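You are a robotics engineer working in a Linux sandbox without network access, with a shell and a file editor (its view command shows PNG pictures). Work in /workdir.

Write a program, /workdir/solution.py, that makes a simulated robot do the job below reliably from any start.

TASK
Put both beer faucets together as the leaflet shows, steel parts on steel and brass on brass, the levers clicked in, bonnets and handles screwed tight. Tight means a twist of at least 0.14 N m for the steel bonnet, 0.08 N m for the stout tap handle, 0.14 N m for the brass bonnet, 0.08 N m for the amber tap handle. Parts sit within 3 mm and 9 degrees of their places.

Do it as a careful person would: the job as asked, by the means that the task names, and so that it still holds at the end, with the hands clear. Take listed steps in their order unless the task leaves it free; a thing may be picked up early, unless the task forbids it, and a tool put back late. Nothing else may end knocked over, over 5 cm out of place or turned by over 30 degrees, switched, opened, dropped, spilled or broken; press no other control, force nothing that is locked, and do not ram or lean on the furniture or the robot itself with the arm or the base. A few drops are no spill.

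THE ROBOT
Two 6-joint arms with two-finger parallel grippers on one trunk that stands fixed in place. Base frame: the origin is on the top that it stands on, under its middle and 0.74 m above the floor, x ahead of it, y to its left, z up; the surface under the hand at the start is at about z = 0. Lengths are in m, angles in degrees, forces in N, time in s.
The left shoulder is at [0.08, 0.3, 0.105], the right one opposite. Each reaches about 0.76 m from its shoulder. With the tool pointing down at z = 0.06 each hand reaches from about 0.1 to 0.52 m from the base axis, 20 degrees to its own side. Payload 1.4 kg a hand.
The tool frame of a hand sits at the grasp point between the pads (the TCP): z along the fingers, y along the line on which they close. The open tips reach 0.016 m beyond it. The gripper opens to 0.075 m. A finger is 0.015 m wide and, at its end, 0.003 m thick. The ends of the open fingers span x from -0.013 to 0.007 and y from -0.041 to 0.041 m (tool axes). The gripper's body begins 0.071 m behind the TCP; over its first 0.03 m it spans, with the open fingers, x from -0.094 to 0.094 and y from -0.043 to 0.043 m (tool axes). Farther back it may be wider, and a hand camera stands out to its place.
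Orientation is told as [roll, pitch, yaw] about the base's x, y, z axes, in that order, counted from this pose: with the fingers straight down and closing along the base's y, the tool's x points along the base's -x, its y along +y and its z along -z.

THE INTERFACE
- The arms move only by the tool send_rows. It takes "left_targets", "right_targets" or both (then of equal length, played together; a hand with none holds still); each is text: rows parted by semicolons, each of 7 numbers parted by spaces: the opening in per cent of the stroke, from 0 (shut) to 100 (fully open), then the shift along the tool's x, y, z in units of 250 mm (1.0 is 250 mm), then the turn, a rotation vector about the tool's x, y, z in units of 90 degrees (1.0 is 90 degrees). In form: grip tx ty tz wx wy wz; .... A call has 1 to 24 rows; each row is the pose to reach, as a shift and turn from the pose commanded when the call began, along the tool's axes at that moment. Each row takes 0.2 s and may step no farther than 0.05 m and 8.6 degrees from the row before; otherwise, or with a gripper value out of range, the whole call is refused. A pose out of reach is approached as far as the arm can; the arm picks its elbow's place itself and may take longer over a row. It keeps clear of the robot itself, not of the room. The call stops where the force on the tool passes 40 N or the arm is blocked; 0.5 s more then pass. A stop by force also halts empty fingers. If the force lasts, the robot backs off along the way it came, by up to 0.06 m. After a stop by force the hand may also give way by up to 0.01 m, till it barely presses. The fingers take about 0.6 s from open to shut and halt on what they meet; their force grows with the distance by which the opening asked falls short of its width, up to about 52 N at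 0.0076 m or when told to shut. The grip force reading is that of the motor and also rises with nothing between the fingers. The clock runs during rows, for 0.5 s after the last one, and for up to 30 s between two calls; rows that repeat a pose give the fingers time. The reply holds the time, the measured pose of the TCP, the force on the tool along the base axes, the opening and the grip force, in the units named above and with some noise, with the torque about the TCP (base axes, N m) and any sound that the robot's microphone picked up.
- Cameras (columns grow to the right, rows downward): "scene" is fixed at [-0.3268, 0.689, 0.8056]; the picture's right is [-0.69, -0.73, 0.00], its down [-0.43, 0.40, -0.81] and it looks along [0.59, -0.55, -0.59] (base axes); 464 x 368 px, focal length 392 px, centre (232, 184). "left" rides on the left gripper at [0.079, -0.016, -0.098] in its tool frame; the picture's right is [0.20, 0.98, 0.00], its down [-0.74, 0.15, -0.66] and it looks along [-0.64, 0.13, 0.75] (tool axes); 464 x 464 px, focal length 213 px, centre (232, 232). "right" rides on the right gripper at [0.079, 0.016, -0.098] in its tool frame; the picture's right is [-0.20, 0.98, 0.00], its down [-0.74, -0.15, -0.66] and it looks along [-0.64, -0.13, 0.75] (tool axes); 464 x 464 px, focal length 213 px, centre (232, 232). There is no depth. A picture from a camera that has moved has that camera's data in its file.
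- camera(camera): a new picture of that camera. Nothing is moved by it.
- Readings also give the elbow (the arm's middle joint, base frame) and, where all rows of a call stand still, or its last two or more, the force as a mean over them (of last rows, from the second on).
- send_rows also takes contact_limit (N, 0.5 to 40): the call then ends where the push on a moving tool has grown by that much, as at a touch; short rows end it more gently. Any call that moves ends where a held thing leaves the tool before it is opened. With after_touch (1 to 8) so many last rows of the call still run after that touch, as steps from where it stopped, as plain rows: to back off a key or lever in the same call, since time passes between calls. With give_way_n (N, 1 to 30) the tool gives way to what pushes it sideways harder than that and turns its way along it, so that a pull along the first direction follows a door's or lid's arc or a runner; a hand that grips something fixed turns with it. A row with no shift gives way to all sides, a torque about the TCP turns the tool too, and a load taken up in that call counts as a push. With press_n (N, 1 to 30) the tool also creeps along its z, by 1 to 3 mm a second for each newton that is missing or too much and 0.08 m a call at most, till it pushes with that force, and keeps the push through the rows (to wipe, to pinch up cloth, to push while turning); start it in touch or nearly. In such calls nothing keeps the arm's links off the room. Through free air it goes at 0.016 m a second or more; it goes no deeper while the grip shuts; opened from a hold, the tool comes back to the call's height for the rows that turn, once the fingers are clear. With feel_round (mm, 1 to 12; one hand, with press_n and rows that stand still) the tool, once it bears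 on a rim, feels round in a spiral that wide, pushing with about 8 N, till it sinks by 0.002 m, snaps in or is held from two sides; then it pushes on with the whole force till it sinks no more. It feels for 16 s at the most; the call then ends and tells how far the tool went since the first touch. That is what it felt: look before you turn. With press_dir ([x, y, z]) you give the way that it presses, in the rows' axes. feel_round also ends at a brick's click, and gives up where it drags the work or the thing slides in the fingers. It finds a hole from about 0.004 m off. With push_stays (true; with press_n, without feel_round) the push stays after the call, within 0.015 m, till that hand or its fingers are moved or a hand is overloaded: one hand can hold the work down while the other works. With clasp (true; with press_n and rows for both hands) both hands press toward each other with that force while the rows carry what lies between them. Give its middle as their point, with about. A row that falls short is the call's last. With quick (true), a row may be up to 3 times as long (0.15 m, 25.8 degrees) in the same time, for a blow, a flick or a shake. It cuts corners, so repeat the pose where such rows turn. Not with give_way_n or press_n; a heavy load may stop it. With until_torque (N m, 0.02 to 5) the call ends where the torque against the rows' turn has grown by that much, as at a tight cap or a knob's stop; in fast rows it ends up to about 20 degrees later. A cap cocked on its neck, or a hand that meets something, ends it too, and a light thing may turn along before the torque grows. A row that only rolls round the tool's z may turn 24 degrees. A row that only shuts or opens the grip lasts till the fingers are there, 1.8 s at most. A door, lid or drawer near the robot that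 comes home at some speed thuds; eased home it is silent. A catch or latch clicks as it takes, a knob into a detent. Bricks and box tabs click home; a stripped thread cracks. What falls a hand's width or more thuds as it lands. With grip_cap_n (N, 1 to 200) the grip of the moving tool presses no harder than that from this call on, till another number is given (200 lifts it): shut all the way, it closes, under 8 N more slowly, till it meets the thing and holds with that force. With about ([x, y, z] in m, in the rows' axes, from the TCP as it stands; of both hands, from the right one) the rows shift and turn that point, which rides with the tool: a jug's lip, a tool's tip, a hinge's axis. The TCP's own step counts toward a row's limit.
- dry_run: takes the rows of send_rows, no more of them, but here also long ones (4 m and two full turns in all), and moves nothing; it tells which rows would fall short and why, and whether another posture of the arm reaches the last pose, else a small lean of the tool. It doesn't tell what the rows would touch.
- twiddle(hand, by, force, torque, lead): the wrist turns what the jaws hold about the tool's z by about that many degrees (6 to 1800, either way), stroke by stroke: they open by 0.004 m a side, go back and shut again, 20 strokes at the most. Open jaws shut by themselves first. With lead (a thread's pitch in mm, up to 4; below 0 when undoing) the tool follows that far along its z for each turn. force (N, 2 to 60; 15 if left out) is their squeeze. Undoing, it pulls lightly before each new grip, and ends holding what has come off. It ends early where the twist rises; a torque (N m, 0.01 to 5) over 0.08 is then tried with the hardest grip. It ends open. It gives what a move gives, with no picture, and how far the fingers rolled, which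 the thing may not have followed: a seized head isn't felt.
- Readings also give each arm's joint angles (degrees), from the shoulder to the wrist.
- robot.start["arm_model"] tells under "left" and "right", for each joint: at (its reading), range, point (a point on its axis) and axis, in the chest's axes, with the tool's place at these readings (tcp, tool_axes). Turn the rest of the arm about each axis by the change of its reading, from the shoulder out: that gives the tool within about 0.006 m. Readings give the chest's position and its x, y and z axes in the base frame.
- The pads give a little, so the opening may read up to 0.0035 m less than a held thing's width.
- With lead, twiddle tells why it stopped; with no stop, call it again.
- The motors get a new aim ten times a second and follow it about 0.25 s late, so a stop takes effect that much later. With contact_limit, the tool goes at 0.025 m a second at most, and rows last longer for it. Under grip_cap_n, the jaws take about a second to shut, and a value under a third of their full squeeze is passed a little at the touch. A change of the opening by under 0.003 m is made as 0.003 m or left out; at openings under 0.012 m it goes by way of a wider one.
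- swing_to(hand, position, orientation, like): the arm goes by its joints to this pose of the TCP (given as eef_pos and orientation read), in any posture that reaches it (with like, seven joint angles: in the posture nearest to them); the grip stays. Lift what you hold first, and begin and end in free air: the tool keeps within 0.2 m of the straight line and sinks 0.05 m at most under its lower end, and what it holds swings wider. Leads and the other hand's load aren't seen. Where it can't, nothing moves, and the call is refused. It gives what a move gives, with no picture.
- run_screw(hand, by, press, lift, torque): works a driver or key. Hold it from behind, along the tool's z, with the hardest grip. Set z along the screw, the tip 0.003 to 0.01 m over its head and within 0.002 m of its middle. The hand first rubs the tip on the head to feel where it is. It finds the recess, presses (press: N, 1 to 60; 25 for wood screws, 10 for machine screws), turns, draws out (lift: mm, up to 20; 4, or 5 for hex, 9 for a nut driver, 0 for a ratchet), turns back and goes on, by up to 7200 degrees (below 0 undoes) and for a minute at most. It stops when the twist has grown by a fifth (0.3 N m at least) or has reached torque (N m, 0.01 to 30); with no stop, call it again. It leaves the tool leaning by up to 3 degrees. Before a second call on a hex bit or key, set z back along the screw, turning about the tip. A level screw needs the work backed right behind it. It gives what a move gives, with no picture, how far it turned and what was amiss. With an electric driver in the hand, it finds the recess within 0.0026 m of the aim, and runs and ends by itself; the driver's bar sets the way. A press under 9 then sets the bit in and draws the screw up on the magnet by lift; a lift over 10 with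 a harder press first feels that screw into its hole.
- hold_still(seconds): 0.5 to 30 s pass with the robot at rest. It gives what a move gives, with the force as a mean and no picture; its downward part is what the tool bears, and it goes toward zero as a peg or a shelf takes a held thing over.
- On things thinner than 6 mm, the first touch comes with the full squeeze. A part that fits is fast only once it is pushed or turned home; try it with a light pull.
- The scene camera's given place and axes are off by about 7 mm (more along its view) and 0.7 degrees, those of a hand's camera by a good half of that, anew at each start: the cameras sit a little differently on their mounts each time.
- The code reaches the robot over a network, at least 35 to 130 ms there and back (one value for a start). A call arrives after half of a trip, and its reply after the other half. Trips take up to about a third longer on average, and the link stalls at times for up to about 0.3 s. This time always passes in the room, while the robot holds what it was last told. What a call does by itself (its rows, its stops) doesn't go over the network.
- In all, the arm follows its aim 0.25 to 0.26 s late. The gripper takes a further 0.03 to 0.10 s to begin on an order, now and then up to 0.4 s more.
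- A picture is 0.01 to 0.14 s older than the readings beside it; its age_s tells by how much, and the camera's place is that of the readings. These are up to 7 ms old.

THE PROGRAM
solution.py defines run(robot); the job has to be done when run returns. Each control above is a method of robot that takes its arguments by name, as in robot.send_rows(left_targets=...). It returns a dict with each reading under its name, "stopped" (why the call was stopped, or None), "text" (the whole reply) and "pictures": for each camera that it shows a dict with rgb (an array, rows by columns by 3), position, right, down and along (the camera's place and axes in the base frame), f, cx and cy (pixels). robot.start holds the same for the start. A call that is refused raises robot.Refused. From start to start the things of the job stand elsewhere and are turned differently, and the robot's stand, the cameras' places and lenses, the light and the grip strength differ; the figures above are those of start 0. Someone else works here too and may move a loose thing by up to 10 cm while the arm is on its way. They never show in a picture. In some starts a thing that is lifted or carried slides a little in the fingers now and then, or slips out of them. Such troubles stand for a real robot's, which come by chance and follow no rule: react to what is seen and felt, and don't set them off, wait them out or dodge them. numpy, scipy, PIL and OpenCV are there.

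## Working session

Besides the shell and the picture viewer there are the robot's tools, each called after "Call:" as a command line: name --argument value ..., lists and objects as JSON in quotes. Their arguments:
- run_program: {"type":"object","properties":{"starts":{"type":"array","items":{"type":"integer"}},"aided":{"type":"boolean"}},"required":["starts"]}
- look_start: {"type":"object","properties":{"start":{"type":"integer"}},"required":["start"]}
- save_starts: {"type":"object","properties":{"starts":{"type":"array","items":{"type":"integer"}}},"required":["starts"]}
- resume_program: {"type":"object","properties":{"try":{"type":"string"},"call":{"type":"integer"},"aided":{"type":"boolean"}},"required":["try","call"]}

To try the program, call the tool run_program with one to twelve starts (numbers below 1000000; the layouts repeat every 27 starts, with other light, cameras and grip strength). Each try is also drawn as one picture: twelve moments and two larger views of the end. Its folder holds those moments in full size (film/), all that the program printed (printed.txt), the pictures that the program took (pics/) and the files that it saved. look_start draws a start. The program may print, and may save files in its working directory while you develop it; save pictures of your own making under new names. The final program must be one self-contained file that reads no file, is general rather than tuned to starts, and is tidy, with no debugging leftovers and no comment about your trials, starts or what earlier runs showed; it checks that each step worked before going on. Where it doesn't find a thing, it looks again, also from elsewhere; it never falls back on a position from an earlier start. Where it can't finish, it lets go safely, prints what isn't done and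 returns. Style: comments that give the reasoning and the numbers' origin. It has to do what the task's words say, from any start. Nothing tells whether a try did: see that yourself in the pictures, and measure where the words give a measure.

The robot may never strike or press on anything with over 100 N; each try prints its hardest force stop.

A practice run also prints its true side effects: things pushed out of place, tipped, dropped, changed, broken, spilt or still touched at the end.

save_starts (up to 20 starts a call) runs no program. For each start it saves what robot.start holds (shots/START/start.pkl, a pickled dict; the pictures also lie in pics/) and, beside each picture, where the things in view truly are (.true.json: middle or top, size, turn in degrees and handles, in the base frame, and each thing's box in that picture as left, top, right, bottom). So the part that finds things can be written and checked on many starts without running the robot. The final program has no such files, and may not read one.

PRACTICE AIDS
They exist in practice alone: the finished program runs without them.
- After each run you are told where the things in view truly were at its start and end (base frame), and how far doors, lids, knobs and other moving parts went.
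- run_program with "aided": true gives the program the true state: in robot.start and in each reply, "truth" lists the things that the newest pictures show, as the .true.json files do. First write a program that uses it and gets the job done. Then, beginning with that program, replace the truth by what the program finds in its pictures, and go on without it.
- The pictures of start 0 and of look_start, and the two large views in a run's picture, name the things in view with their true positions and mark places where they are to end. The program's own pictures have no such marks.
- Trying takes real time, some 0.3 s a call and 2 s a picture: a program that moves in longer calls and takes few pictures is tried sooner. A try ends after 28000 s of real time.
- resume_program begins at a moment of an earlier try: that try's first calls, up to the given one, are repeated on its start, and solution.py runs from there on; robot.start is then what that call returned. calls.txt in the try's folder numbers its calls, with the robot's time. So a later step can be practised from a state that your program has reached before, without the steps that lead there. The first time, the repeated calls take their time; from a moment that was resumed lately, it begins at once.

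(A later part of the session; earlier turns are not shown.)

```bash
cd /workdir; cat src/c_models.py src/c_shapes.py; cat dev/mk.sh dev/res.sh dev/r1.py dev/h.py dev/x3.py
```

```text
def corners(low, high):
    return np.array([[x, y, z] for x in (low[0], high[0]) for y in (low[1], high[1])
                     for z in (low[2], high[2])])


def ray_hits_box(eye, points, low, high):
    """Whether the box lies between the eye and each point."""
    way = points - eye
    way = np.where(abs(way) < 1e-9, 1e-9, way)
    a, b = (np.asarray(low) - eye) / way, (np.asarray(high) - eye) / way
    enter, leave = np.minimum(a, b).max(-1), np.maximum(a, b).min(-1)
    return (enter < leave) & (enter < 1) & (leave > 0)


# ======================================================================================
# The gripper as its own camera sees it. Finger points are (x, distance out from the pad,
# z) in the tool frame, triangulated from pictures at several openings.
# ======================================================================================

FINGER_BACK = [((5.67, 3.25, 12.08), (5.64, 6.89, -8.13), (0, 1, 0), 8),
               ((5.82, 8.43, -14.56), (5.91, 22.1, -47.37), (0, 1, 0), 14),
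               ((5.57, 0.6, 14.7), (5.57, 1.8, 14.7), (0, 0, 1), 1)]
FINGER_PAD = [((-9.0, -0.2, 10.57), (-34.54, 1.15, -17.33), (-1, -1, 0), 12),
              ((3.5, 0.15, 15.05), (-6.5, 0.06, 14.44), (0, -1, 1), 3)]
FINGER_PIECES = [
    np.array([(x, y, z) for x, z, thick in [(6, 15, 3), (-7, 15, 3), (6, -11, 7.5), (-29, -11, 7.5)]
              for y in (-0.3, thick)]) * MM,
    np.array([(x, y, z) for x, z, thick in [(6, -11, 7.5), (-29, -11, 7.5), (7, -54, 26),
                                            (8, -70, 26), (-60, -33, 10), (-94, -50, 14),
                                            (-94, -70, 26)] for y in (0.5, thick)]) * MM]
GRIPPER_BODY = corners((-0.094, -0.052, -0.16), (0.004, 0.052, -0.066))


def on_finger(points, finger, opening):
    return np.asarray(points) * [1, finger, 1] + [0, finger * opening / 2, 0]


def finger_edges(opening):
    """The outlines of open fingers, dark against whatever lies behind them."""
    parts = []
    for finger in (-1, 1):
        for a, b, outward, count in FINGER_BACK + FINGER_PAD:
            a, b = on_finger(np.array([a, b]) * MM, finger, opening)
            parts.append(Edges.line(a, b, np.array(outward) * [1, finger, 1], 1,
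                                    np.linalg.norm(b - a) / count))
    return Edges.join(parts)


def gripper_mask(view, mount, opening, margin=3):
    mask = np.zeros(view.rgb.shape[:2], np.uint8)
    pieces = [on_finger(piece, finger, opening) for piece in FINGER_PIECES for finger in (-1, 1)]
    for piece in pieces + [GRIPPER_BODY]:
        outline = cv2.convexHull((16 * view.pixels(piece, mount)).astype(np.int32))
        cv2.fillConvexPoly(mask, outline, 1, shift=4)
    return cv2.dilate(mask, cv2.getStructuringElement(cv2.MORPH_ELLIPSE, (2 * margin + 1,) * 2))


# ======================================================================================
# The faucet stand, in its own frame: origin under the middle of its plate, x from the
# spouts to the back, y toward the steel faucet. Measured from calibrated pictures.
# ======================================================================================

PLATE = np.array([(-97.2, -134.5, 0.0), (97.2, 134.5, 4.0)]) * MM
PLATE_NEAR_EDGE = 3.2 * MM  # its sides mirror the mat, so a near edge shows at this height
TRAY, TRAY_ROUND = np.array([(-87.8, -105.1, 4.2), (8.3, 105.1, 14.5)]) * MM, 2.3 * MM
TOWER, TOWER_ROUND = np.array([(12.9, -109.5, 4.2), (81.7, 109.5, 122.1)]) * MM, 4.9 * MM
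LABEL_MIDDLE, LABEL_HALF = np.array([47.3, 60.0, 122.8]) * MM, np.array([10.0, 32.0]) * MM
NECK_RIM = np.array([-42.5, 60.0, 130.9]) * MM
FAUCET_BOXES = np.array([[(-84, -14, 78), (15, 14, 110)], [(-88, -9, 45), (-68, 9, 90)],
                         [(-4, -19, 74), (15, 19, 114)]]) * MM


def box_outline(eye, box, rounding, skip):
    """The outline of a dark box with rounded edges. `skip` names edges by their way out."""
    low, high = box[0] + rounding, box[1] - rounding
    parts = []
    for along in np.eye(3)[high - low > 0.03]:
        for signs in ((-1, -1), (-1, 1), (1, -1), (1, 1)):
            out = np.insert(signs, along.argmax(), 0)
            corner = np.where(out > 0, high, low)
            to_eye = (eye - corner) * (1 - along)
            across = unit(np.cross(along, to_eye))
            normal = np.sign(across @ out) * across + rounding * to_eye / (to_eye @ to_eye)
            if (normal * out + along).min() > 0.05 and not skip(out):
                start = corner + rounding * normal
                parts.append(Edges.line(start + 6 * MM * along,
                                        start + (high - low - 6 * MM) * along, normal, 1, 7 * MM))
    return parts


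def stand_edges(eye):
    """The edges of the stand that show clearly from a point in its frame."""
    # Where tray and tower meet, dark lies on dark and the edge is unsure.
    parts = box_outline(eye, TRAY, TRAY_ROUND, lambda out: out[0] > 0)
    parts += box_outline(eye, TOWER, TOWER_ROUND, lambda out: out[2] < 0)
    for across, along in (np.eye(3)[:2], np.eye(3)[1::-1]):
        for out in (-across, across):
            middle = out * PLATE[1]
            middle[2] = PLATE_NEAR_EDGE if (eye - middle) @ out > 0 else PLATE[1, 2]
            reach = along * (PLATE[1] - 8 * MM)
            parts.append(Edges.line(middle - reach, middle + reach, out, 0, 7 * MM))
            for side in (-1, 1) if eye[2] > 0.15 else ():
                middle = LABEL_MIDDLE * [1, side, 1] + out * (LABEL_HALF @ across[:2])
                reach = along * (LABEL_HALF @ along[:2] - 2 * MM)
                parts.append(Edges.line(middle - reach, middle + reach, out, -1))
    edges = Edges.join(parts)
    hidden = ray_hits_box(eye, edges.points, TOWER[0] + 4 * MM, TOWER[1] - 4 * MM)
    neck = np.array([(-57, -15, 100), (-27, 15, 133)]) * MM
    for side in (-1, 1):
        for low, high in [*FAUCET_BOXES, neck] + np.array([0, side * NECK_RIM[1], 0]):
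            hidden |= ray_hits_box(eye, edges.points, low, high)
    return edges[~hidden]


# ======================================================================================
# Obstacles
# ======================================================================================

class Solid:
    """A box (3 half sizes) or a cylinder about its z (radius, half length), maybe padded."""

    def __init__(self, middle, half, axes=np.eye(3), pad=0.0):
        self.middle, self.half = np.asarray(middle, float), np.asarray(half, float)
        self.axes, self.pad = axes, pad

    @staticmethod
    def box(low, high):
        return Solid((np.asarray(low) + high) / 2, (np.asarray(high) - low) / 2)

    @staticmethod
    def rod(a, b, radius):
        a, b = np.asarray(a, float), np.asarray(b, float)
        return Solid((a + b) / 2, (radius, np.linalg.norm(b - a) / 2), axes_about(b - a))

    def moved(self, place, axes):
        return Solid(axes @ self.middle + place, self.half, axes @ self.axes, self.pad)

    def hull(self, margin=0.0):
        half = self.half + self.pad + margin
        if len(half) == 3:
            return corners(-half, half) @ self.axes.T + self.middle
        rim = half[0] * heading(np.arange(0, 360, 30) * DEG)
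        return np.r_[rim - half[1] * UP, rim + half[1] * UP] @ self.axes.T + self.middle

    def distance(self, points):
        local = abs((points - self.middle) @ self.axes)
        if len(self.half) == 2:
            local = np.stack([np.hypot(local[..., 0], local[..., 1]), local[..., 2]], -1)
        beyond = local - self.half
        return (np.sqrt((np.maximum(beyond, 0)**2).sum(-1)) + np.minimum(beyond.max(-1), 0)
                - self.pad)


def axes_about(direction):
    """Some right-handed axes whose z is the given direction."""
    z = unit(np.asarray(direction, float))
    x = unit(np.cross(UP if abs(z[2]) < 0.9 else [0.0, 1.0, 0.0], z))
    return np.stack([x, np.cross(z, x), z], 1)


def stand_solids():
    solids = [Solid.box(*PLATE), Solid.box(*TRAY), Solid.box(*TOWER)]
    for side in (-1, 1):
        solids += [Solid.box(*box) for box in FAUCET_BOXES + [0, side * NECK_RIM[1], 0]]
        rim = NECK_RIM * [1, side, 1]
        solids.append(Solid.rod(rim - 0.03 * UP, rim, 12 * MM))
    return solids


# The mast between the arms: its foot, its leaning pole and the room under its head.
MAST = [Solid.rod((0, 0, 0), (0, 0, 0.05), 0.051), Solid.rod((0, 0, 0), (0, 0, 0.09), 0.043),
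        Solid.rod((0, 0, 0.07), (-0.2, 0, 0.55), 0.033), Solid.rod((0, 0, 0.07), (-0.1, 0, 0.65), 0.033)]


def foot_solids(middle):
    """An arm's plate, its base motor and the room that its shoulder sweeps."""
    return [Solid(middle, (0.037, 0.101, 0.003)), Solid.rod(middle, middle + 0.07 * UP, 0.039),
            Solid.rod(middle + 0.06 * UP, middle + 0.14 * UP, 0.06)]


def hand_balls(side, opening):
    """Balls (x, y, z, radius in the tool frame) that cover the gripper and its camera."""
    finger = [(x, 1.5, 13.3, 1.7) for x in (4.3, 0.8, -2.7, -6)]
    finger += [(x, 2, 8, 2.2) for x in (3.8, -4, -10.5)] + [(x, 2.5, 1, 3) for x in (3, -6, -16)]
    finger += [(x, 3.5, -9, 4) for x in (2, -11, -24)] + [(x, 6, -22, 6.5) for x in (0, -18, -38)]
    finger += [(x, 9, -37, 10) for x in (-3, -28, -55)]
    finger += [(x, 13, -57, 14) for x in (-6, -32, -58, -82)]
    finger = np.array(finger) * MM
    balls = [np.c_[on_finger(finger[:, :3], sign, opening), finger[:, 3]] for sign in (-1, 1)]
    body = [(x, y, -84, 20) for x in (-10, -44, -78) for y in (-34, 0, 34)]
    body += [(-44, 0, z, 36) for z in (-115, -145)]
    body += [(87, -18 * side, -107, 24), (55, -12 * side, -128, 15), (20, -6 * side, -146, 15)]
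    return np.concatenate(balls + [np.array(body) * MM])


def link_balls(side, q):
    """Places and radii of balls that cover the upper arm, the forearm and the wrist."""
    (shoulder, elbow, pitch, wrist), _, _ = chain(side, q)
    yaw = turn(2, -side * q[..., 0])
    forearm = (yaw @ turn(1, q[..., 1] + q[..., 2]))[..., 2]
    motor_side = -(yaw @ turn(1, q[..., 1] + q[..., 2] + q[..., 3]))[..., 0]
    places = [shoulder + share * (elbow - shoulder) for share in (0.3, 0.5, 0.7, 1.0)]
    places += [pitch - back * forearm for back in (0.21, 0.15, 0.1, 0.05, 0.0)]
    places += [wrist, wrist + 0.057 * motor_side]
    return np.stack(places, -2), np.array([45, 45, 45, 60, 58, 42, 42, 42, 48, 50, 43]) * MM


# ======================================================================================
# The parts are all turned on a lathe. A shape is its profile: (height, radius) corners in
# mm from the end that goes down, measured from close pictures.
# ======================================================================================

class Shape:
    def __init__(self, profile, creases=()):
        self.profile = np.array(profile, float) * MM
        self.creases = np.array(creases, float).reshape(-1, 2) * MM  # circles on the top face
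        self.length, self.radius = self.profile.max(0)

    def radius_at(self, height):
        return np.interp(height, *self.profile.T)

    def covers(self, points, margin=0.0):
        """Whether points in the shape's frame lie inside it."""
        return ((np.hypot(points[..., 0], points[..., 1]) < self.radius_at(points[..., 2]) + margin)
                & (points[..., 2] > -margin) & (points[..., 2] < self.length + margin))

    def edges(self, eye, spacing):
        """The outline, and the creases in view, seen from a point in the shape's frame."""
        off_axis, toward = np.hypot(eye[0], eye[1]) + 1e-9, azimuth(eye)
        heights, radii = self.profile.T
        slopes = np.diff(radii) / np.diff(heights)
        # Each band between two corners faces the eye within this angle to either side.
        facing = np.arccos(np.clip((radii[1:] + slopes * (eye[2] - heights[1:])) / off_axis, -1, 1))
        facing = np.r_[np.pi * (eye[2] < 0), facing, np.pi * (eye[2] > self.length)]
        parts = []

        def arc(height, radius, low, high):
            count = round((high - low) * radius / spacing)
            angles = low + (high - low) * (np.arange(count) + 0.5) / max(count, 1)
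            out = heading(toward + np.r_[angles, -angles])
            parts.append(Edges(radius * out + height * UP, np.cross(UP, out), out))

        for k, (height, radius) in enumerate(self.profile):
            if k in (0, len(slopes)) or slopes[k] < slopes[k - 1]:
                arc(height, radius, *sorted(facing[k:k + 2]))
            if k < len(slopes) and 0 < facing[k + 1] < np.pi:
                for out in heading(toward + np.array([-1, 1]) * facing[k + 1]):
                    a, b = radii[k:k + 2, None] * out + heights[k:k + 2, None] * UP
                    if np.linalg.norm(b - a) > spacing / 2:
                        parts.append(Edges.line(a, b, out, 0, spacing))
        edges = Edges.join(parts)
        # Where the profile narrows again, the part hides some of its own outline.
        way = unit(eye - edges.points)[:, None] * np.arange(2, 30, 2)[:, None] * MM
        parts = [edges[~self.covers(edges.points[:, None] + way, -0.2 * MM).any(1)]]
        for height, radius in self.creases if eye[2] > self.length else ():
            arc(height, radius, 0, np.pi)
        return Edges.join(parts)

    def horizon(self, eye, up, spacing):
        """The outline that a mirroring part shows: its lower sides only mirror the mat."""
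        if up[2] > 0.9:
            out = heading(np.linspace(0, 2 * np.pi, round(2 * np.pi * self.radius / spacing))[1:])
            return Edges((self.radius - 0.4 * MM) * out + (self.length - 0.4 * MM) * UP,
                         np.cross(UP, out), out)
        heights = np.linspace(0, self.length, round(self.length / spacing) + 2)
        radii = self.radius_at(heights)
        around = heading(azimuth(up) + np.linspace(-np.pi, np.pi, 49))
        points = radii[:, None, None] * around + heights[:, None, None] * UP
        normals = unit(around - np.gradient(radii, heights)[:, None, None] * UP)
        to_eye = unit(eye - points)
        facing = (normals * to_eye).sum(-1)
        rise = 2 * facing * (normals @ up) - to_eye @ up  # of the mirrored ray
        rows, columns = np.nonzero((rise[:, 1:] * rise[:, :-1] < 0) & (facing[:, 1:] > 0.15))
        share = rise[rows, columns] / (rise[rows, columns] - rise[rows, columns + 1])
        step = points[rows, columns + 1] - points[rows, columns]
        meridian = np.cross(normals[rows, columns], unit(step))
        parts = [Edges(points[rows, columns] + share[:, None] * step, meridian,
                       unit(step) * np.sign(rise[rows, columns])[:, None])]
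        for end, out in ((0, -UP), (-1, UP)):
            lit = (rise[end] > 0.3) & (facing[end] > 0.15) & (np.arange(49) % 3 == 0)
            parts.append(Edges(points[end, lit], np.cross(UP, around[lit]), out))
        return Edges.join(parts)


def ring(height, radius, chamfer, creases):
    return Shape([(0, radius - chamfer), (chamfer, radius), (height - chamfer, radius),
                  (height, radius - chamfer)], creases)


def ball(middle, radius, first, last):
    return [(middle - radius * np.cos(angle), radius * np.sin(angle))
            for angle in np.linspace(first, last, 8) * DEG]


SEAT = ring(9.0, 8.3, 0.8, [(7.3, 4.4)])
CUP = ring(11.0, 8.3, 0.8, [(9.5, 5.1)])
COLLAR = ring(14.0, 8.5, 0.8, [(13.0, 5.1)])
BONNET = ring(17.0, 15.5, 1.2, [(17.0, 5.8)])
LEVER = Shape([(0, 2.85), (6.8, 3.4), *ball(13.8, 7.75, 38, 132), (20.1, 4.6), (47.5, 4.6),
               (48, 4.35), (60.2, 4.35), (60.8, 3.7)])
HANDLE = Shape([(0, 7.8), (15, 7.8), (15.5, 8.75), (55, 11.65), (75, 13.05), (88, 13.85),
                (94, 13.95), (98, 12.9), (101.5, 10.3), (104, 5.5)])
#!/bin/bash
cd /workdir; cat src/*.py dev/h.py "$@" > solution.py
#!/bin/bash
# res.sh TRY N [extra file]: build a solution that resumes from checkpoint N of that try
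cd /workdir; cat > tmp/res.py <<EOT
def run(robot):
    r=Proxy(robot); job,r.n,r.truth=load('/workdir/runs/$1/ck$2.pkl',r); steps(job,$2)
EOT
dev/mk.sh dev/r1.py tmp/res.py $3; grep "^CK $2 " runs/$1/log.txt
import traceback
STEPS=[(k,i) for k in('seat','lever','cup','bonnet','collar','handle') for i in(0,1)]
def h_hold(h,view,hold,tag='hold'):
    r=h.scene.robot; f,a=hold.part_pose(h.arm); mid=f+a*h.part.shape.length/2; t=true_of(r,h.part,mid); name=f'{r.n:04d}_{tag}'
    overlay(view,[(h.part.shape,*h.hold.part_pose(h.arm)),(h.part.shape,f,a)],name,*((120,2) if h.part.is_rod else (40,6)))
    v=copy.copy(view); v.rgb=v.rgb.astype(np.uint8); dump((v,h.part,h.hold,hold,h.arm.pose(),t),name+'.pkl')
    if t: log('  true',tag,(mid-t['centre'])/MM,'tilt %.0f/%d'%(np.arccos(a[2])/DEG,t['tilt']))
def h_over(job,faucet):
    h=job.hands; h_hold(h,job.scene.look(h.arm),h.hold,'over')
class Halt(Exception): pass
def h_straight(job,part):
    a=min(job.arms.values(),key=lambda a:level_distance(a.pose()[0],part.foot)); a.look(); t=true_of(job.scene.robot,part,part.middle())
    if t: log('  straight',t['centre'],t['tilt'],t['yaw'])
HOOKS.update(hold=h_hold,over=h_over,straight=h_straight)
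def steps(job,first=0):
    r=job.scene.robot
    for n,(kind,i) in list(enumerate(STEPS))[first:]:
        f=job.faucets[i]; log('=====',n,kind,f.metal,'call',r.n,'t',r.last['time'])
        try: job.fit(kind,f)
        except Halt: return
        except Exception: traceback.print_exc(); log(traceback.format_exc()); return
        p=job.part_for(kind,f); a=min(job.arms.values(),key=lambda a:level_distance(a.pose()[0],f.rim)); snap(a.look(),f'{r.n:04d}_done'); t=true_of(r,p,p.middle())
        if t: log('  done',t['centre'],t['tilt'],(p.middle()-t['centre'])/MM)
        dump((job,r.n,r.truth),f'ck{n+1}.pkl'); log('CK',n+1,r.n)
def run(robot):
    job=Job(Proxy(robot)); job.look_over(); job.scene.calibration.sightings=[]; r=job.scene.robot
    dump((job,r.n,r.truth),'ck0.pkl'); log('CK',0,r.n,[p.name for p in job.scene.parts if p.foot is None]); steps(job)

# ---------------- dev harness (not part of the final program) ----------------
import pickle,os,time,sys
np.set_printoptions(precision=2,suppress=True,linewidth=200)
VERBOSE=False
class Proxy:
    def __init__(s,robot):
        s.r=robot; s.start=robot.start; s.Refused=robot.Refused; s.n=0; s.truth={}; s.last=robot.start; s.log=[]; s.note(robot.start)
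    def note(s,rep):
        if 'time' in rep: s.last=rep
        s.seen=rep.get('truth') or []
        if isinstance(s.seen,dict): s.seen=s.seen.get('things',[])
        for t in s.seen:
            L=s.truth.setdefault(t['name'],[]); two=t['name'] in('lever seat','bearing cup','drying board')
            if not two: L[:]=[t]; continue
            d=[np.linalg.norm(np.array(o['centre'])-t['centre']) for o in L]
            if d and min(d)<0.01: L[int(np.argmin(d))]=t
            else: L.append(t)
    def __getattr__(s,name):
        f=getattr(s.r,name)
        def call(**k):
            s.n+=1; rep=f(**k); s.note(rep)
            if name=='dry_run' and 'short' in rep['text'] and VERBOSE: print('DRY',rep['text'][:260],len(str(k).split(';')),str(k).split(';')[-1])
            return rep
        return call
class P_(pickle.Pickler):
    def persistent_id(s,o):
        if isinstance(o,Proxy): return 'robot'
        if isinstance(o,Shape): return next(n for n in('SEAT','CUP','COLLAR','BONNET','LEVER','HANDLE') if globals()[n].length==o.length)
        if isinstance(o,type) and globals().get(o.__name__) is o and o.__name__!='Rotation': return o.__name__
        return None
def dump(o,path):
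    with open(path,'wb') as f: P_(f).dump(o)
def load(path,robot=None):
    class U(pickle.Unpickler):
        def persistent_load(s,k): return robot if k=='robot' else globals()[k]
    with open(path,'rb') as f: return U(f).load()
def startno(): return os.path.basename(os.getcwd()).split('start')[-1]
def checkpoint(job,name):
    r=job.scene.robot; job.scene.calibration.sightings=[]; dump((job,r.n,r.truth),f'/workdir/ck/{name}_{startno()}.pkl'); print('CK',name,os.path.basename(os.getcwd()),'call',r.n,'t',r.last['time'])
def restore(robot,name):
    r=Proxy(robot); job,r.n,r.truth=load(f'/workdir/ck/{name}_{startno()}.pkl',r); return job
def snap(view,name): cv2.imwrite(name+'.png',view.rgb[...,::-1].astype(np.uint8))

def log(*a): print(*a,file=LOGF,flush=True)
LOGF=open('log.txt','w') if 'start' in os.path.basename(os.getcwd()) else sys.stdout
HOOKS={}
def hook(name,*a):
    if name in HOOKS: HOOKS[name](*a)
TN={'amber handle':'amber tap handle','stout handle':'stout tap handle','first cup':'bearing cup','second cup':'bearing cup','first seat':'lever seat','second seat':'lever seat'}
def true_of(robot,part,near):
    L=[t for t in robot.seen if t['name']==TN.get(part.name,part.name)]
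    return min(L,key=lambda t:np.linalg.norm(t['centre']-near)) if L else None
def overlay(v,items,name,half=40,z=6):
    c=v.pixels(items[0][1]+items[0][2]*min(items[0][0].length/2,0.03))
    M=np.array([[z,0,z*(half-c[0])],[0,z,z*(half-c[1])]]); im=cv2.warpAffine(v.rgb,M,(2*half*z,)*2,flags=cv2.INTER_CUBIC).clip(0,255).astype(np.uint8)[...,::-1].copy()
    for (shape,place,axis),col in zip(items,[(0,0,255),(0,255,0),(255,255,0)]):
        axes=axes_about(axis); e=shape.edges((v.place-place)@axes,1.5*MM).moved(place,axes)
        for a in v.pixels(e.points)@M[:,:2].T+M[:,2]: cv2.circle(im,tuple((a*16).astype(int)),14,col,-1,cv2.LINE_AA,4)
    cv2.imwrite(name+'.png',im)
YAW={}
def tru(job,arm,f,tag):
    arm.look(); r=job.scene.robot; s=''
    for t in r.seen:
        if level_distance(t['centre'],f.rim)<0.02 and 'bonnet' not in t['name']:
            s+=f" {t['name'][6:12]} {t['centre']} {t['foot_top_z']} d{wrap((t['yaw']-YAW.get(t['name'],t['yaw']))*DEG)/DEG:.0f}"; YAW[t['name']]=t['yaw']
    log('   T',tag,s)
_t=Job.tighten
def tighten(job,part):
    a=min(job.arms.values(),key=lambda a:level_distance(a.pose()[0],part.foot)); tru(job,a,part.faucet,'before'); w=_t(job,part); tru(job,a,part.faucet,'after'); return w
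Job.tighten=tighten
```

```bash
cd /workdir; cat src/b_edges.py; cat dev/x4.py; cat dev/lib.py; cat dev/sub.py
```

```text
# ======================================================================================
# Pictures and edge fitting
# ======================================================================================

class View:
    """A picture, with the place and axes (right, down, along) of its camera."""

    def __init__(self, picture):
        self.rgb = np.asarray(picture["rgb"], np.float32)
        self.f = picture["f"]
        # cx and cy count from the picture's corner, array indices from a pixel's middle.
        self.centre = np.array([picture["cx"], picture["cy"]]) - 0.5
        self.place = np.array(picture["position"], float)
        told = np.stack([picture["right"], picture["down"], picture["along"]], 1)
        self.axes = Rotation.from_matrix(told).as_matrix()
        self.blocked = np.zeros(self.rgb.shape[:2], np.uint8)

    def showing(self, image):
        """The same view with another picture in it."""
        other = copy.copy(self)
        other.rgb = image
        return other

    def pixels(self, points, pose=None):
        place, axes = pose or (self.place, self.axes)
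        local = (points - place) @ axes
        return self.centre + self.f * local[..., :2] / np.maximum(local[..., 2:], 1e-4)

    def rays(self, pixels):
        flat = (np.asarray(pixels, float) - self.centre) / self.f
        return unit(np.concatenate([flat, np.ones(flat.shape[:-1] + (1,))], -1) @ self.axes.T)

    def on_level(self, pixels, z):
        rays = self.rays(pixels)
        return self.place + rays * (z - self.place[2]) / np.minimum(rays[..., 2:], -1e-3)

    def silhouette(self, bodies):
        """A mask of the pixels covered by convex bodies, each given by its corners."""
        mask = np.zeros(self.rgb.shape[:2], np.uint8)
        for points in bodies:
            depth = (points - self.place) @ self.axes[:, 2] - 0.01
            front, back = depth > 0, depth <= 0
            if front.any():
                share = (depth[front, None] / (depth[front, None] - depth[back]))[..., None]
                cut = points[front, None] + share * (points[back] - points[front, None])
                pixels = self.pixels(np.r_[points[front], cut.reshape(-1, 3)])
                cv2.fillConvexPoly(mask, cv2.convexHull((4 * pixels).astype(np.int32)), 1, shift=2)
        return mask

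    def shows(self, pixels, border=3):
        """Whether these pixels lie in the picture and off the camera's own gripper."""
        size = np.array(self.rgb.shape[1::-1])
        inside = ((pixels >= border) & (pixels <= size - 1 - border)).all(-1)
        index = np.clip(np.nan_to_num(pixels), 0, size - 1).round().astype(int)
        return inside & (self.blocked[index[..., 1], index[..., 0]] == 0)


def sample(image, pixels):
    """Interpolated values of an image at an array of pixels."""
    flat = np.clip(pixels.reshape(-1, 2), -9, 9999).astype(np.float32)
    width = 4096  # cv2.remap takes only maps with sides under 32767
    grid = np.resize(flat, (len(flat) // width + 1, np.clip(len(flat), 1, width), 2))
    values = cv2.remap(image, grid, None, cv2.INTER_LINEAR, borderMode=cv2.BORDER_REPLICATE)
    return values.reshape((-1,) + image.shape[2:])[:len(flat)].reshape(
        pixels.shape[:-1] + image.shape[2:])


GLARE = 0.34  # px by which blur shifts an edge to its darker side, as the pictures' gamma has it


def find_edges(image, pixels, normals, reach, polarity):
    """Offset (px) and height of the best colour step along each normal within `reach`.

    Polarity +1 asks for a step to brighter along the normal, -1 to darker, 0 for either.
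    """
    steps = np.arange(-reach - 1.25, reach + 1.3, 0.5)
    tangents = normals[:, ::-1] * [1, -1]
    line = pixels[:, None] + steps[:, None] * normals[:, None]
    profile = sum(sample(image, line + k * tangents[:, None]) for k in (-1, 0, 1)) / 3
    rise = np.atleast_3d(profile[:, 3:] - profile[:, :-3])
    offsets = (steps[3:] + steps[:-3]) / 2
    height = np.linalg.norm(rise, axis=-1)
    height *= polarity[:, None] * rise.sum(-1) >= 0
    peak = (height[:, 1:-1] >= height[:, :-2]) & (height[:, 1:-1] >= height[:, 2:])
    # A step of 60 levels is a sure edge: beyond that only nearness counts.
    merit = peak * np.tanh(height[:, 1:-1] / 60) * np.exp(-(offsets[1:-1] / reach)**2)
    best = merit.argmax(1)
    rows = np.arange(len(pixels))
    low, top, high = (height[rows, best + k] for k in range(3))
    between = np.clip(0.5 * (low - high) / np.minimum(low - 2 * top + high, -1e-6), -0.5, 0.5)
    offset = offsets[best + 1] + 0.5 * between
    if image.ndim == 3:
        offset += GLARE * rise[rows, best + 1].sum(-1) / np.maximum(np.sqrt(3) * top, 1e-6)
    return offset, top * peak[rows, best]


class Edges:
    """Points on a model's edges, with the edges' directions and the way out of the body."""

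    def __init__(self, points, tangents, outward, polarity=0):
        self.points = np.asarray(points, float)
        self.tangents = np.broadcast_to(tangents, self.points.shape)
        self.outward = np.broadcast_to(outward, self.points.shape)
        self.polarity = np.broadcast_to(polarity, len(self.points))

    def __getitem__(self, keep):
        return Edges(self.points[keep], self.tangents[keep], self.outward[keep],
                     self.polarity[keep])

    @staticmethod
    def join(parts):
        return Edges(*(np.concatenate([getattr(part, name) for part in parts])
                       for name in ("points", "tangents", "outward", "polarity")))

    @staticmethod
    def line(a, b, outward, polarity=0, spacing=4 * MM):
        a, b = np.asarray(a, float), np.asarray(b, float)
        count = max(1, round(np.linalg.norm(b - a) / spacing))
        share = (np.arange(count)[:, None] + 0.5) / count
        return Edges(a + share * (b - a), unit(b - a), outward, polarity)

    def moved(self, place, axes):
        return Edges(self.points @ axes.T + place, self.tangents @ axes.T,
                     self.outward @ axes.T, self.polarity)

    def in_picture(self, view, pose=None):
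        """Pixels of the points, and the edges' outward normals in the picture."""
        pixels = view.pixels(self.points, pose)
        along = unit(view.pixels(self.points + 1e-4 * self.tangents, pose) - pixels + 1e-12)
        normals = along[:, ::-1] * [1, -1]
        out = view.pixels(self.points + 1e-4 * self.outward, pose) - pixels
        return pixels, normals * np.where((normals * out).sum(1) < 0, -1, 1)[:, None]


class Fit:
    """Result of fit_edges: parameters, what the pictures tell of them, and how well it fits."""

    def __init__(self, x, information, share, count):
        self.x, self.information, self.share, self.count = x, information, share, count


EDGE_NOISE = 0.6  # px; twice the scatter of single points, as neighbours err alike
EDGE_FLOOR = 14.0  # colour levels; steps below that drown in the cameras' grain


def fit_edges(model, spread, reaches, start=None):
    """Fits parameters so that a model's edges lie on those in one or more pictures.

    model(x) gives a list of (view, camera pose or None, Edges, function of x that gives the
    pixels of those same edge points). Parameters have zero mean and the given spread.
    """
    spread = np.asarray(spread, float)
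    x = np.zeros(len(spread)) if start is None else np.array(start, float)
    information, share, count = np.zeros((len(x), len(x))), 0.0, 0
    for reach in reaches:
        slopes, gaps, heights = [], [], []
        for view, pose, edges, pixels_at in model(x):
            pixels, normals = edges.in_picture(view, pose)
            seen = view.shows(pixels)
            if seen.sum() < 3:
                continue
            pixels, normals = pixels[seen], normals[seen]
            gap, height = find_edges(view.rgb, pixels, normals, reach, edges.polarity[seen])
            height *= view.shows(pixels + gap[:, None] * normals)
            slopes.append(np.stack([((pixels_at(x + 1e-6 * e)[seen] - pixels) * normals).sum(1)
                                    for e in np.eye(len(x))], 1) / 1e-6)
            gaps.append(gap)
            heights.append(height)
        if not gaps:
            break
        slope, gap, height = np.concatenate(slopes), np.concatenate(gaps), np.concatenate(heights)
        trust = np.clip(height / EDGE_FLOOR - 0.5, 0, 1) / EDGE_NOISE**2
        step = np.zeros(len(x))
        for scale in np.geomspace(reach, max(0.7, reach / 5), 5):
            weight = trust / (1 + ((gap - slope @ step) / scale)**2)**2
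            information = slope.T @ (slope * weight[:, None])
            step = np.linalg.solve(information + np.diag(spread**-2),
                                   slope.T @ (weight * gap) - x * spread**-2)
        x = x + step
        good = (abs(gap - slope @ step) < 0.8) & (height > EDGE_FLOOR)
        share, count = good.mean(), good.sum()
    return Fit(x, information, share, count)
def run(robot):
    job=restore(robot,'down'); r=job.scene.robot; f=job.faucets[0]; part=job.part_for('handle',f); foot=part.foot; D=[]
    def state():
        Y={t['name'].split()[-1]:t for t in r.seen if level_distance(t['centre'],f.rim)<0.02}
        return (Y['handle']['yaw']-Y['lever']['yaw'])%360,Y['collar']['yaw'],Y['lever']['tilt'],Y['lever']['foot_top_z'][0]
    arm,hold,F=job.regrip(part,THREADS[HANDLE].firm_holds[:1],28*MM,45*DEG); log(arm.name,hold.lean/DEG,F/DEG); at=[F[0]]; op=arm.opening
    def turn_(cw=1,pull=0,side=0,grip=52,n=10):
        a,b=(F[0],F[-1])[::1 if cw else -1]; job.stroke(arm,hold,foot,at[0],a); at[0]=b
        if grip: arm.shut(grip)
        force=lambda m: side*heading(m)+pull*UP
        arm.play([arm.pushing(arm.motors,s*force(a)) for s in np.linspace(0,1,8)]); S=np.linspace(a,b,n+1); out=[]
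        for u,v in zip(S,S[1:]):
            tw=job.stroke(arm,hold,foot,u,v,force(v)); out.append((tw,*state(),arm.reply[arm.name+'_torque'][2]))
        out=np.array(out); D.append((cw,pull,side,grip,out))
        log('cw' if cw else 'ccw','pull',pull,'side',side,'g',grip,'tw',np.round(out[:,0],2),'rel',out[:,1].astype(int),'col',out[0,2],out[-1,2],'tilt',out[-1,3],'z',out[-1,4],''.join(arm.heard[-12:])); arm.relax(); arm.open(op)
    turn_(1,grip=0); turn_(0,grip=0)
    for k in range(3): turn_(1); turn_(0)
    turn_(1); turn_(1); turn_(1)
    for side in (3,5,7,9): turn_(1,3,side)
    turn_(0,3,9); turn_(0,3,9); turn_(1,1); turn_(1,1); turn_(1,1); turn_(1,3,-7); turn_(1,-5)
    dump(D,'D.pkl')
import glob,sys
sys.path.insert(0,'/workdir/dev')
for _f in sorted(glob.glob('/workdir/src/*.py'))+['/workdir/dev/h.py']: exec(compile(open(_f).read(),_f,'exec'))
import plot
if 'Job' not in globals():
    class Job: pass
def use(f): exec(compile(open('/workdir/dev/'+f).read().split('\nif __name__')[0].split('\n',1)[1],f,'exec'),globals())
def ld(k,name='sur'):
    job,n,truth=load(f'/workdir/ck/{name}_{k}.pkl'); job.truth=truth
    for v in getattr(job,'views',[]): v.rgb=v.rgb.astype(np.float32)
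    return job
def sub(f,a,b,n=1):
    f='/workdir/'+f; s=open(f).read(); assert a in s,(f,a); open(f,'w').write(s.replace(a,b) if n==0 else s.replace(a,b,n))
def cut(f,a,b,new):
    f='/workdir/'+f; s=open(f).read(); i=s.index(a); j=s.index(b,i) if b else len(s); open(f,'w').write(s[:i]+new+s[j:])
```

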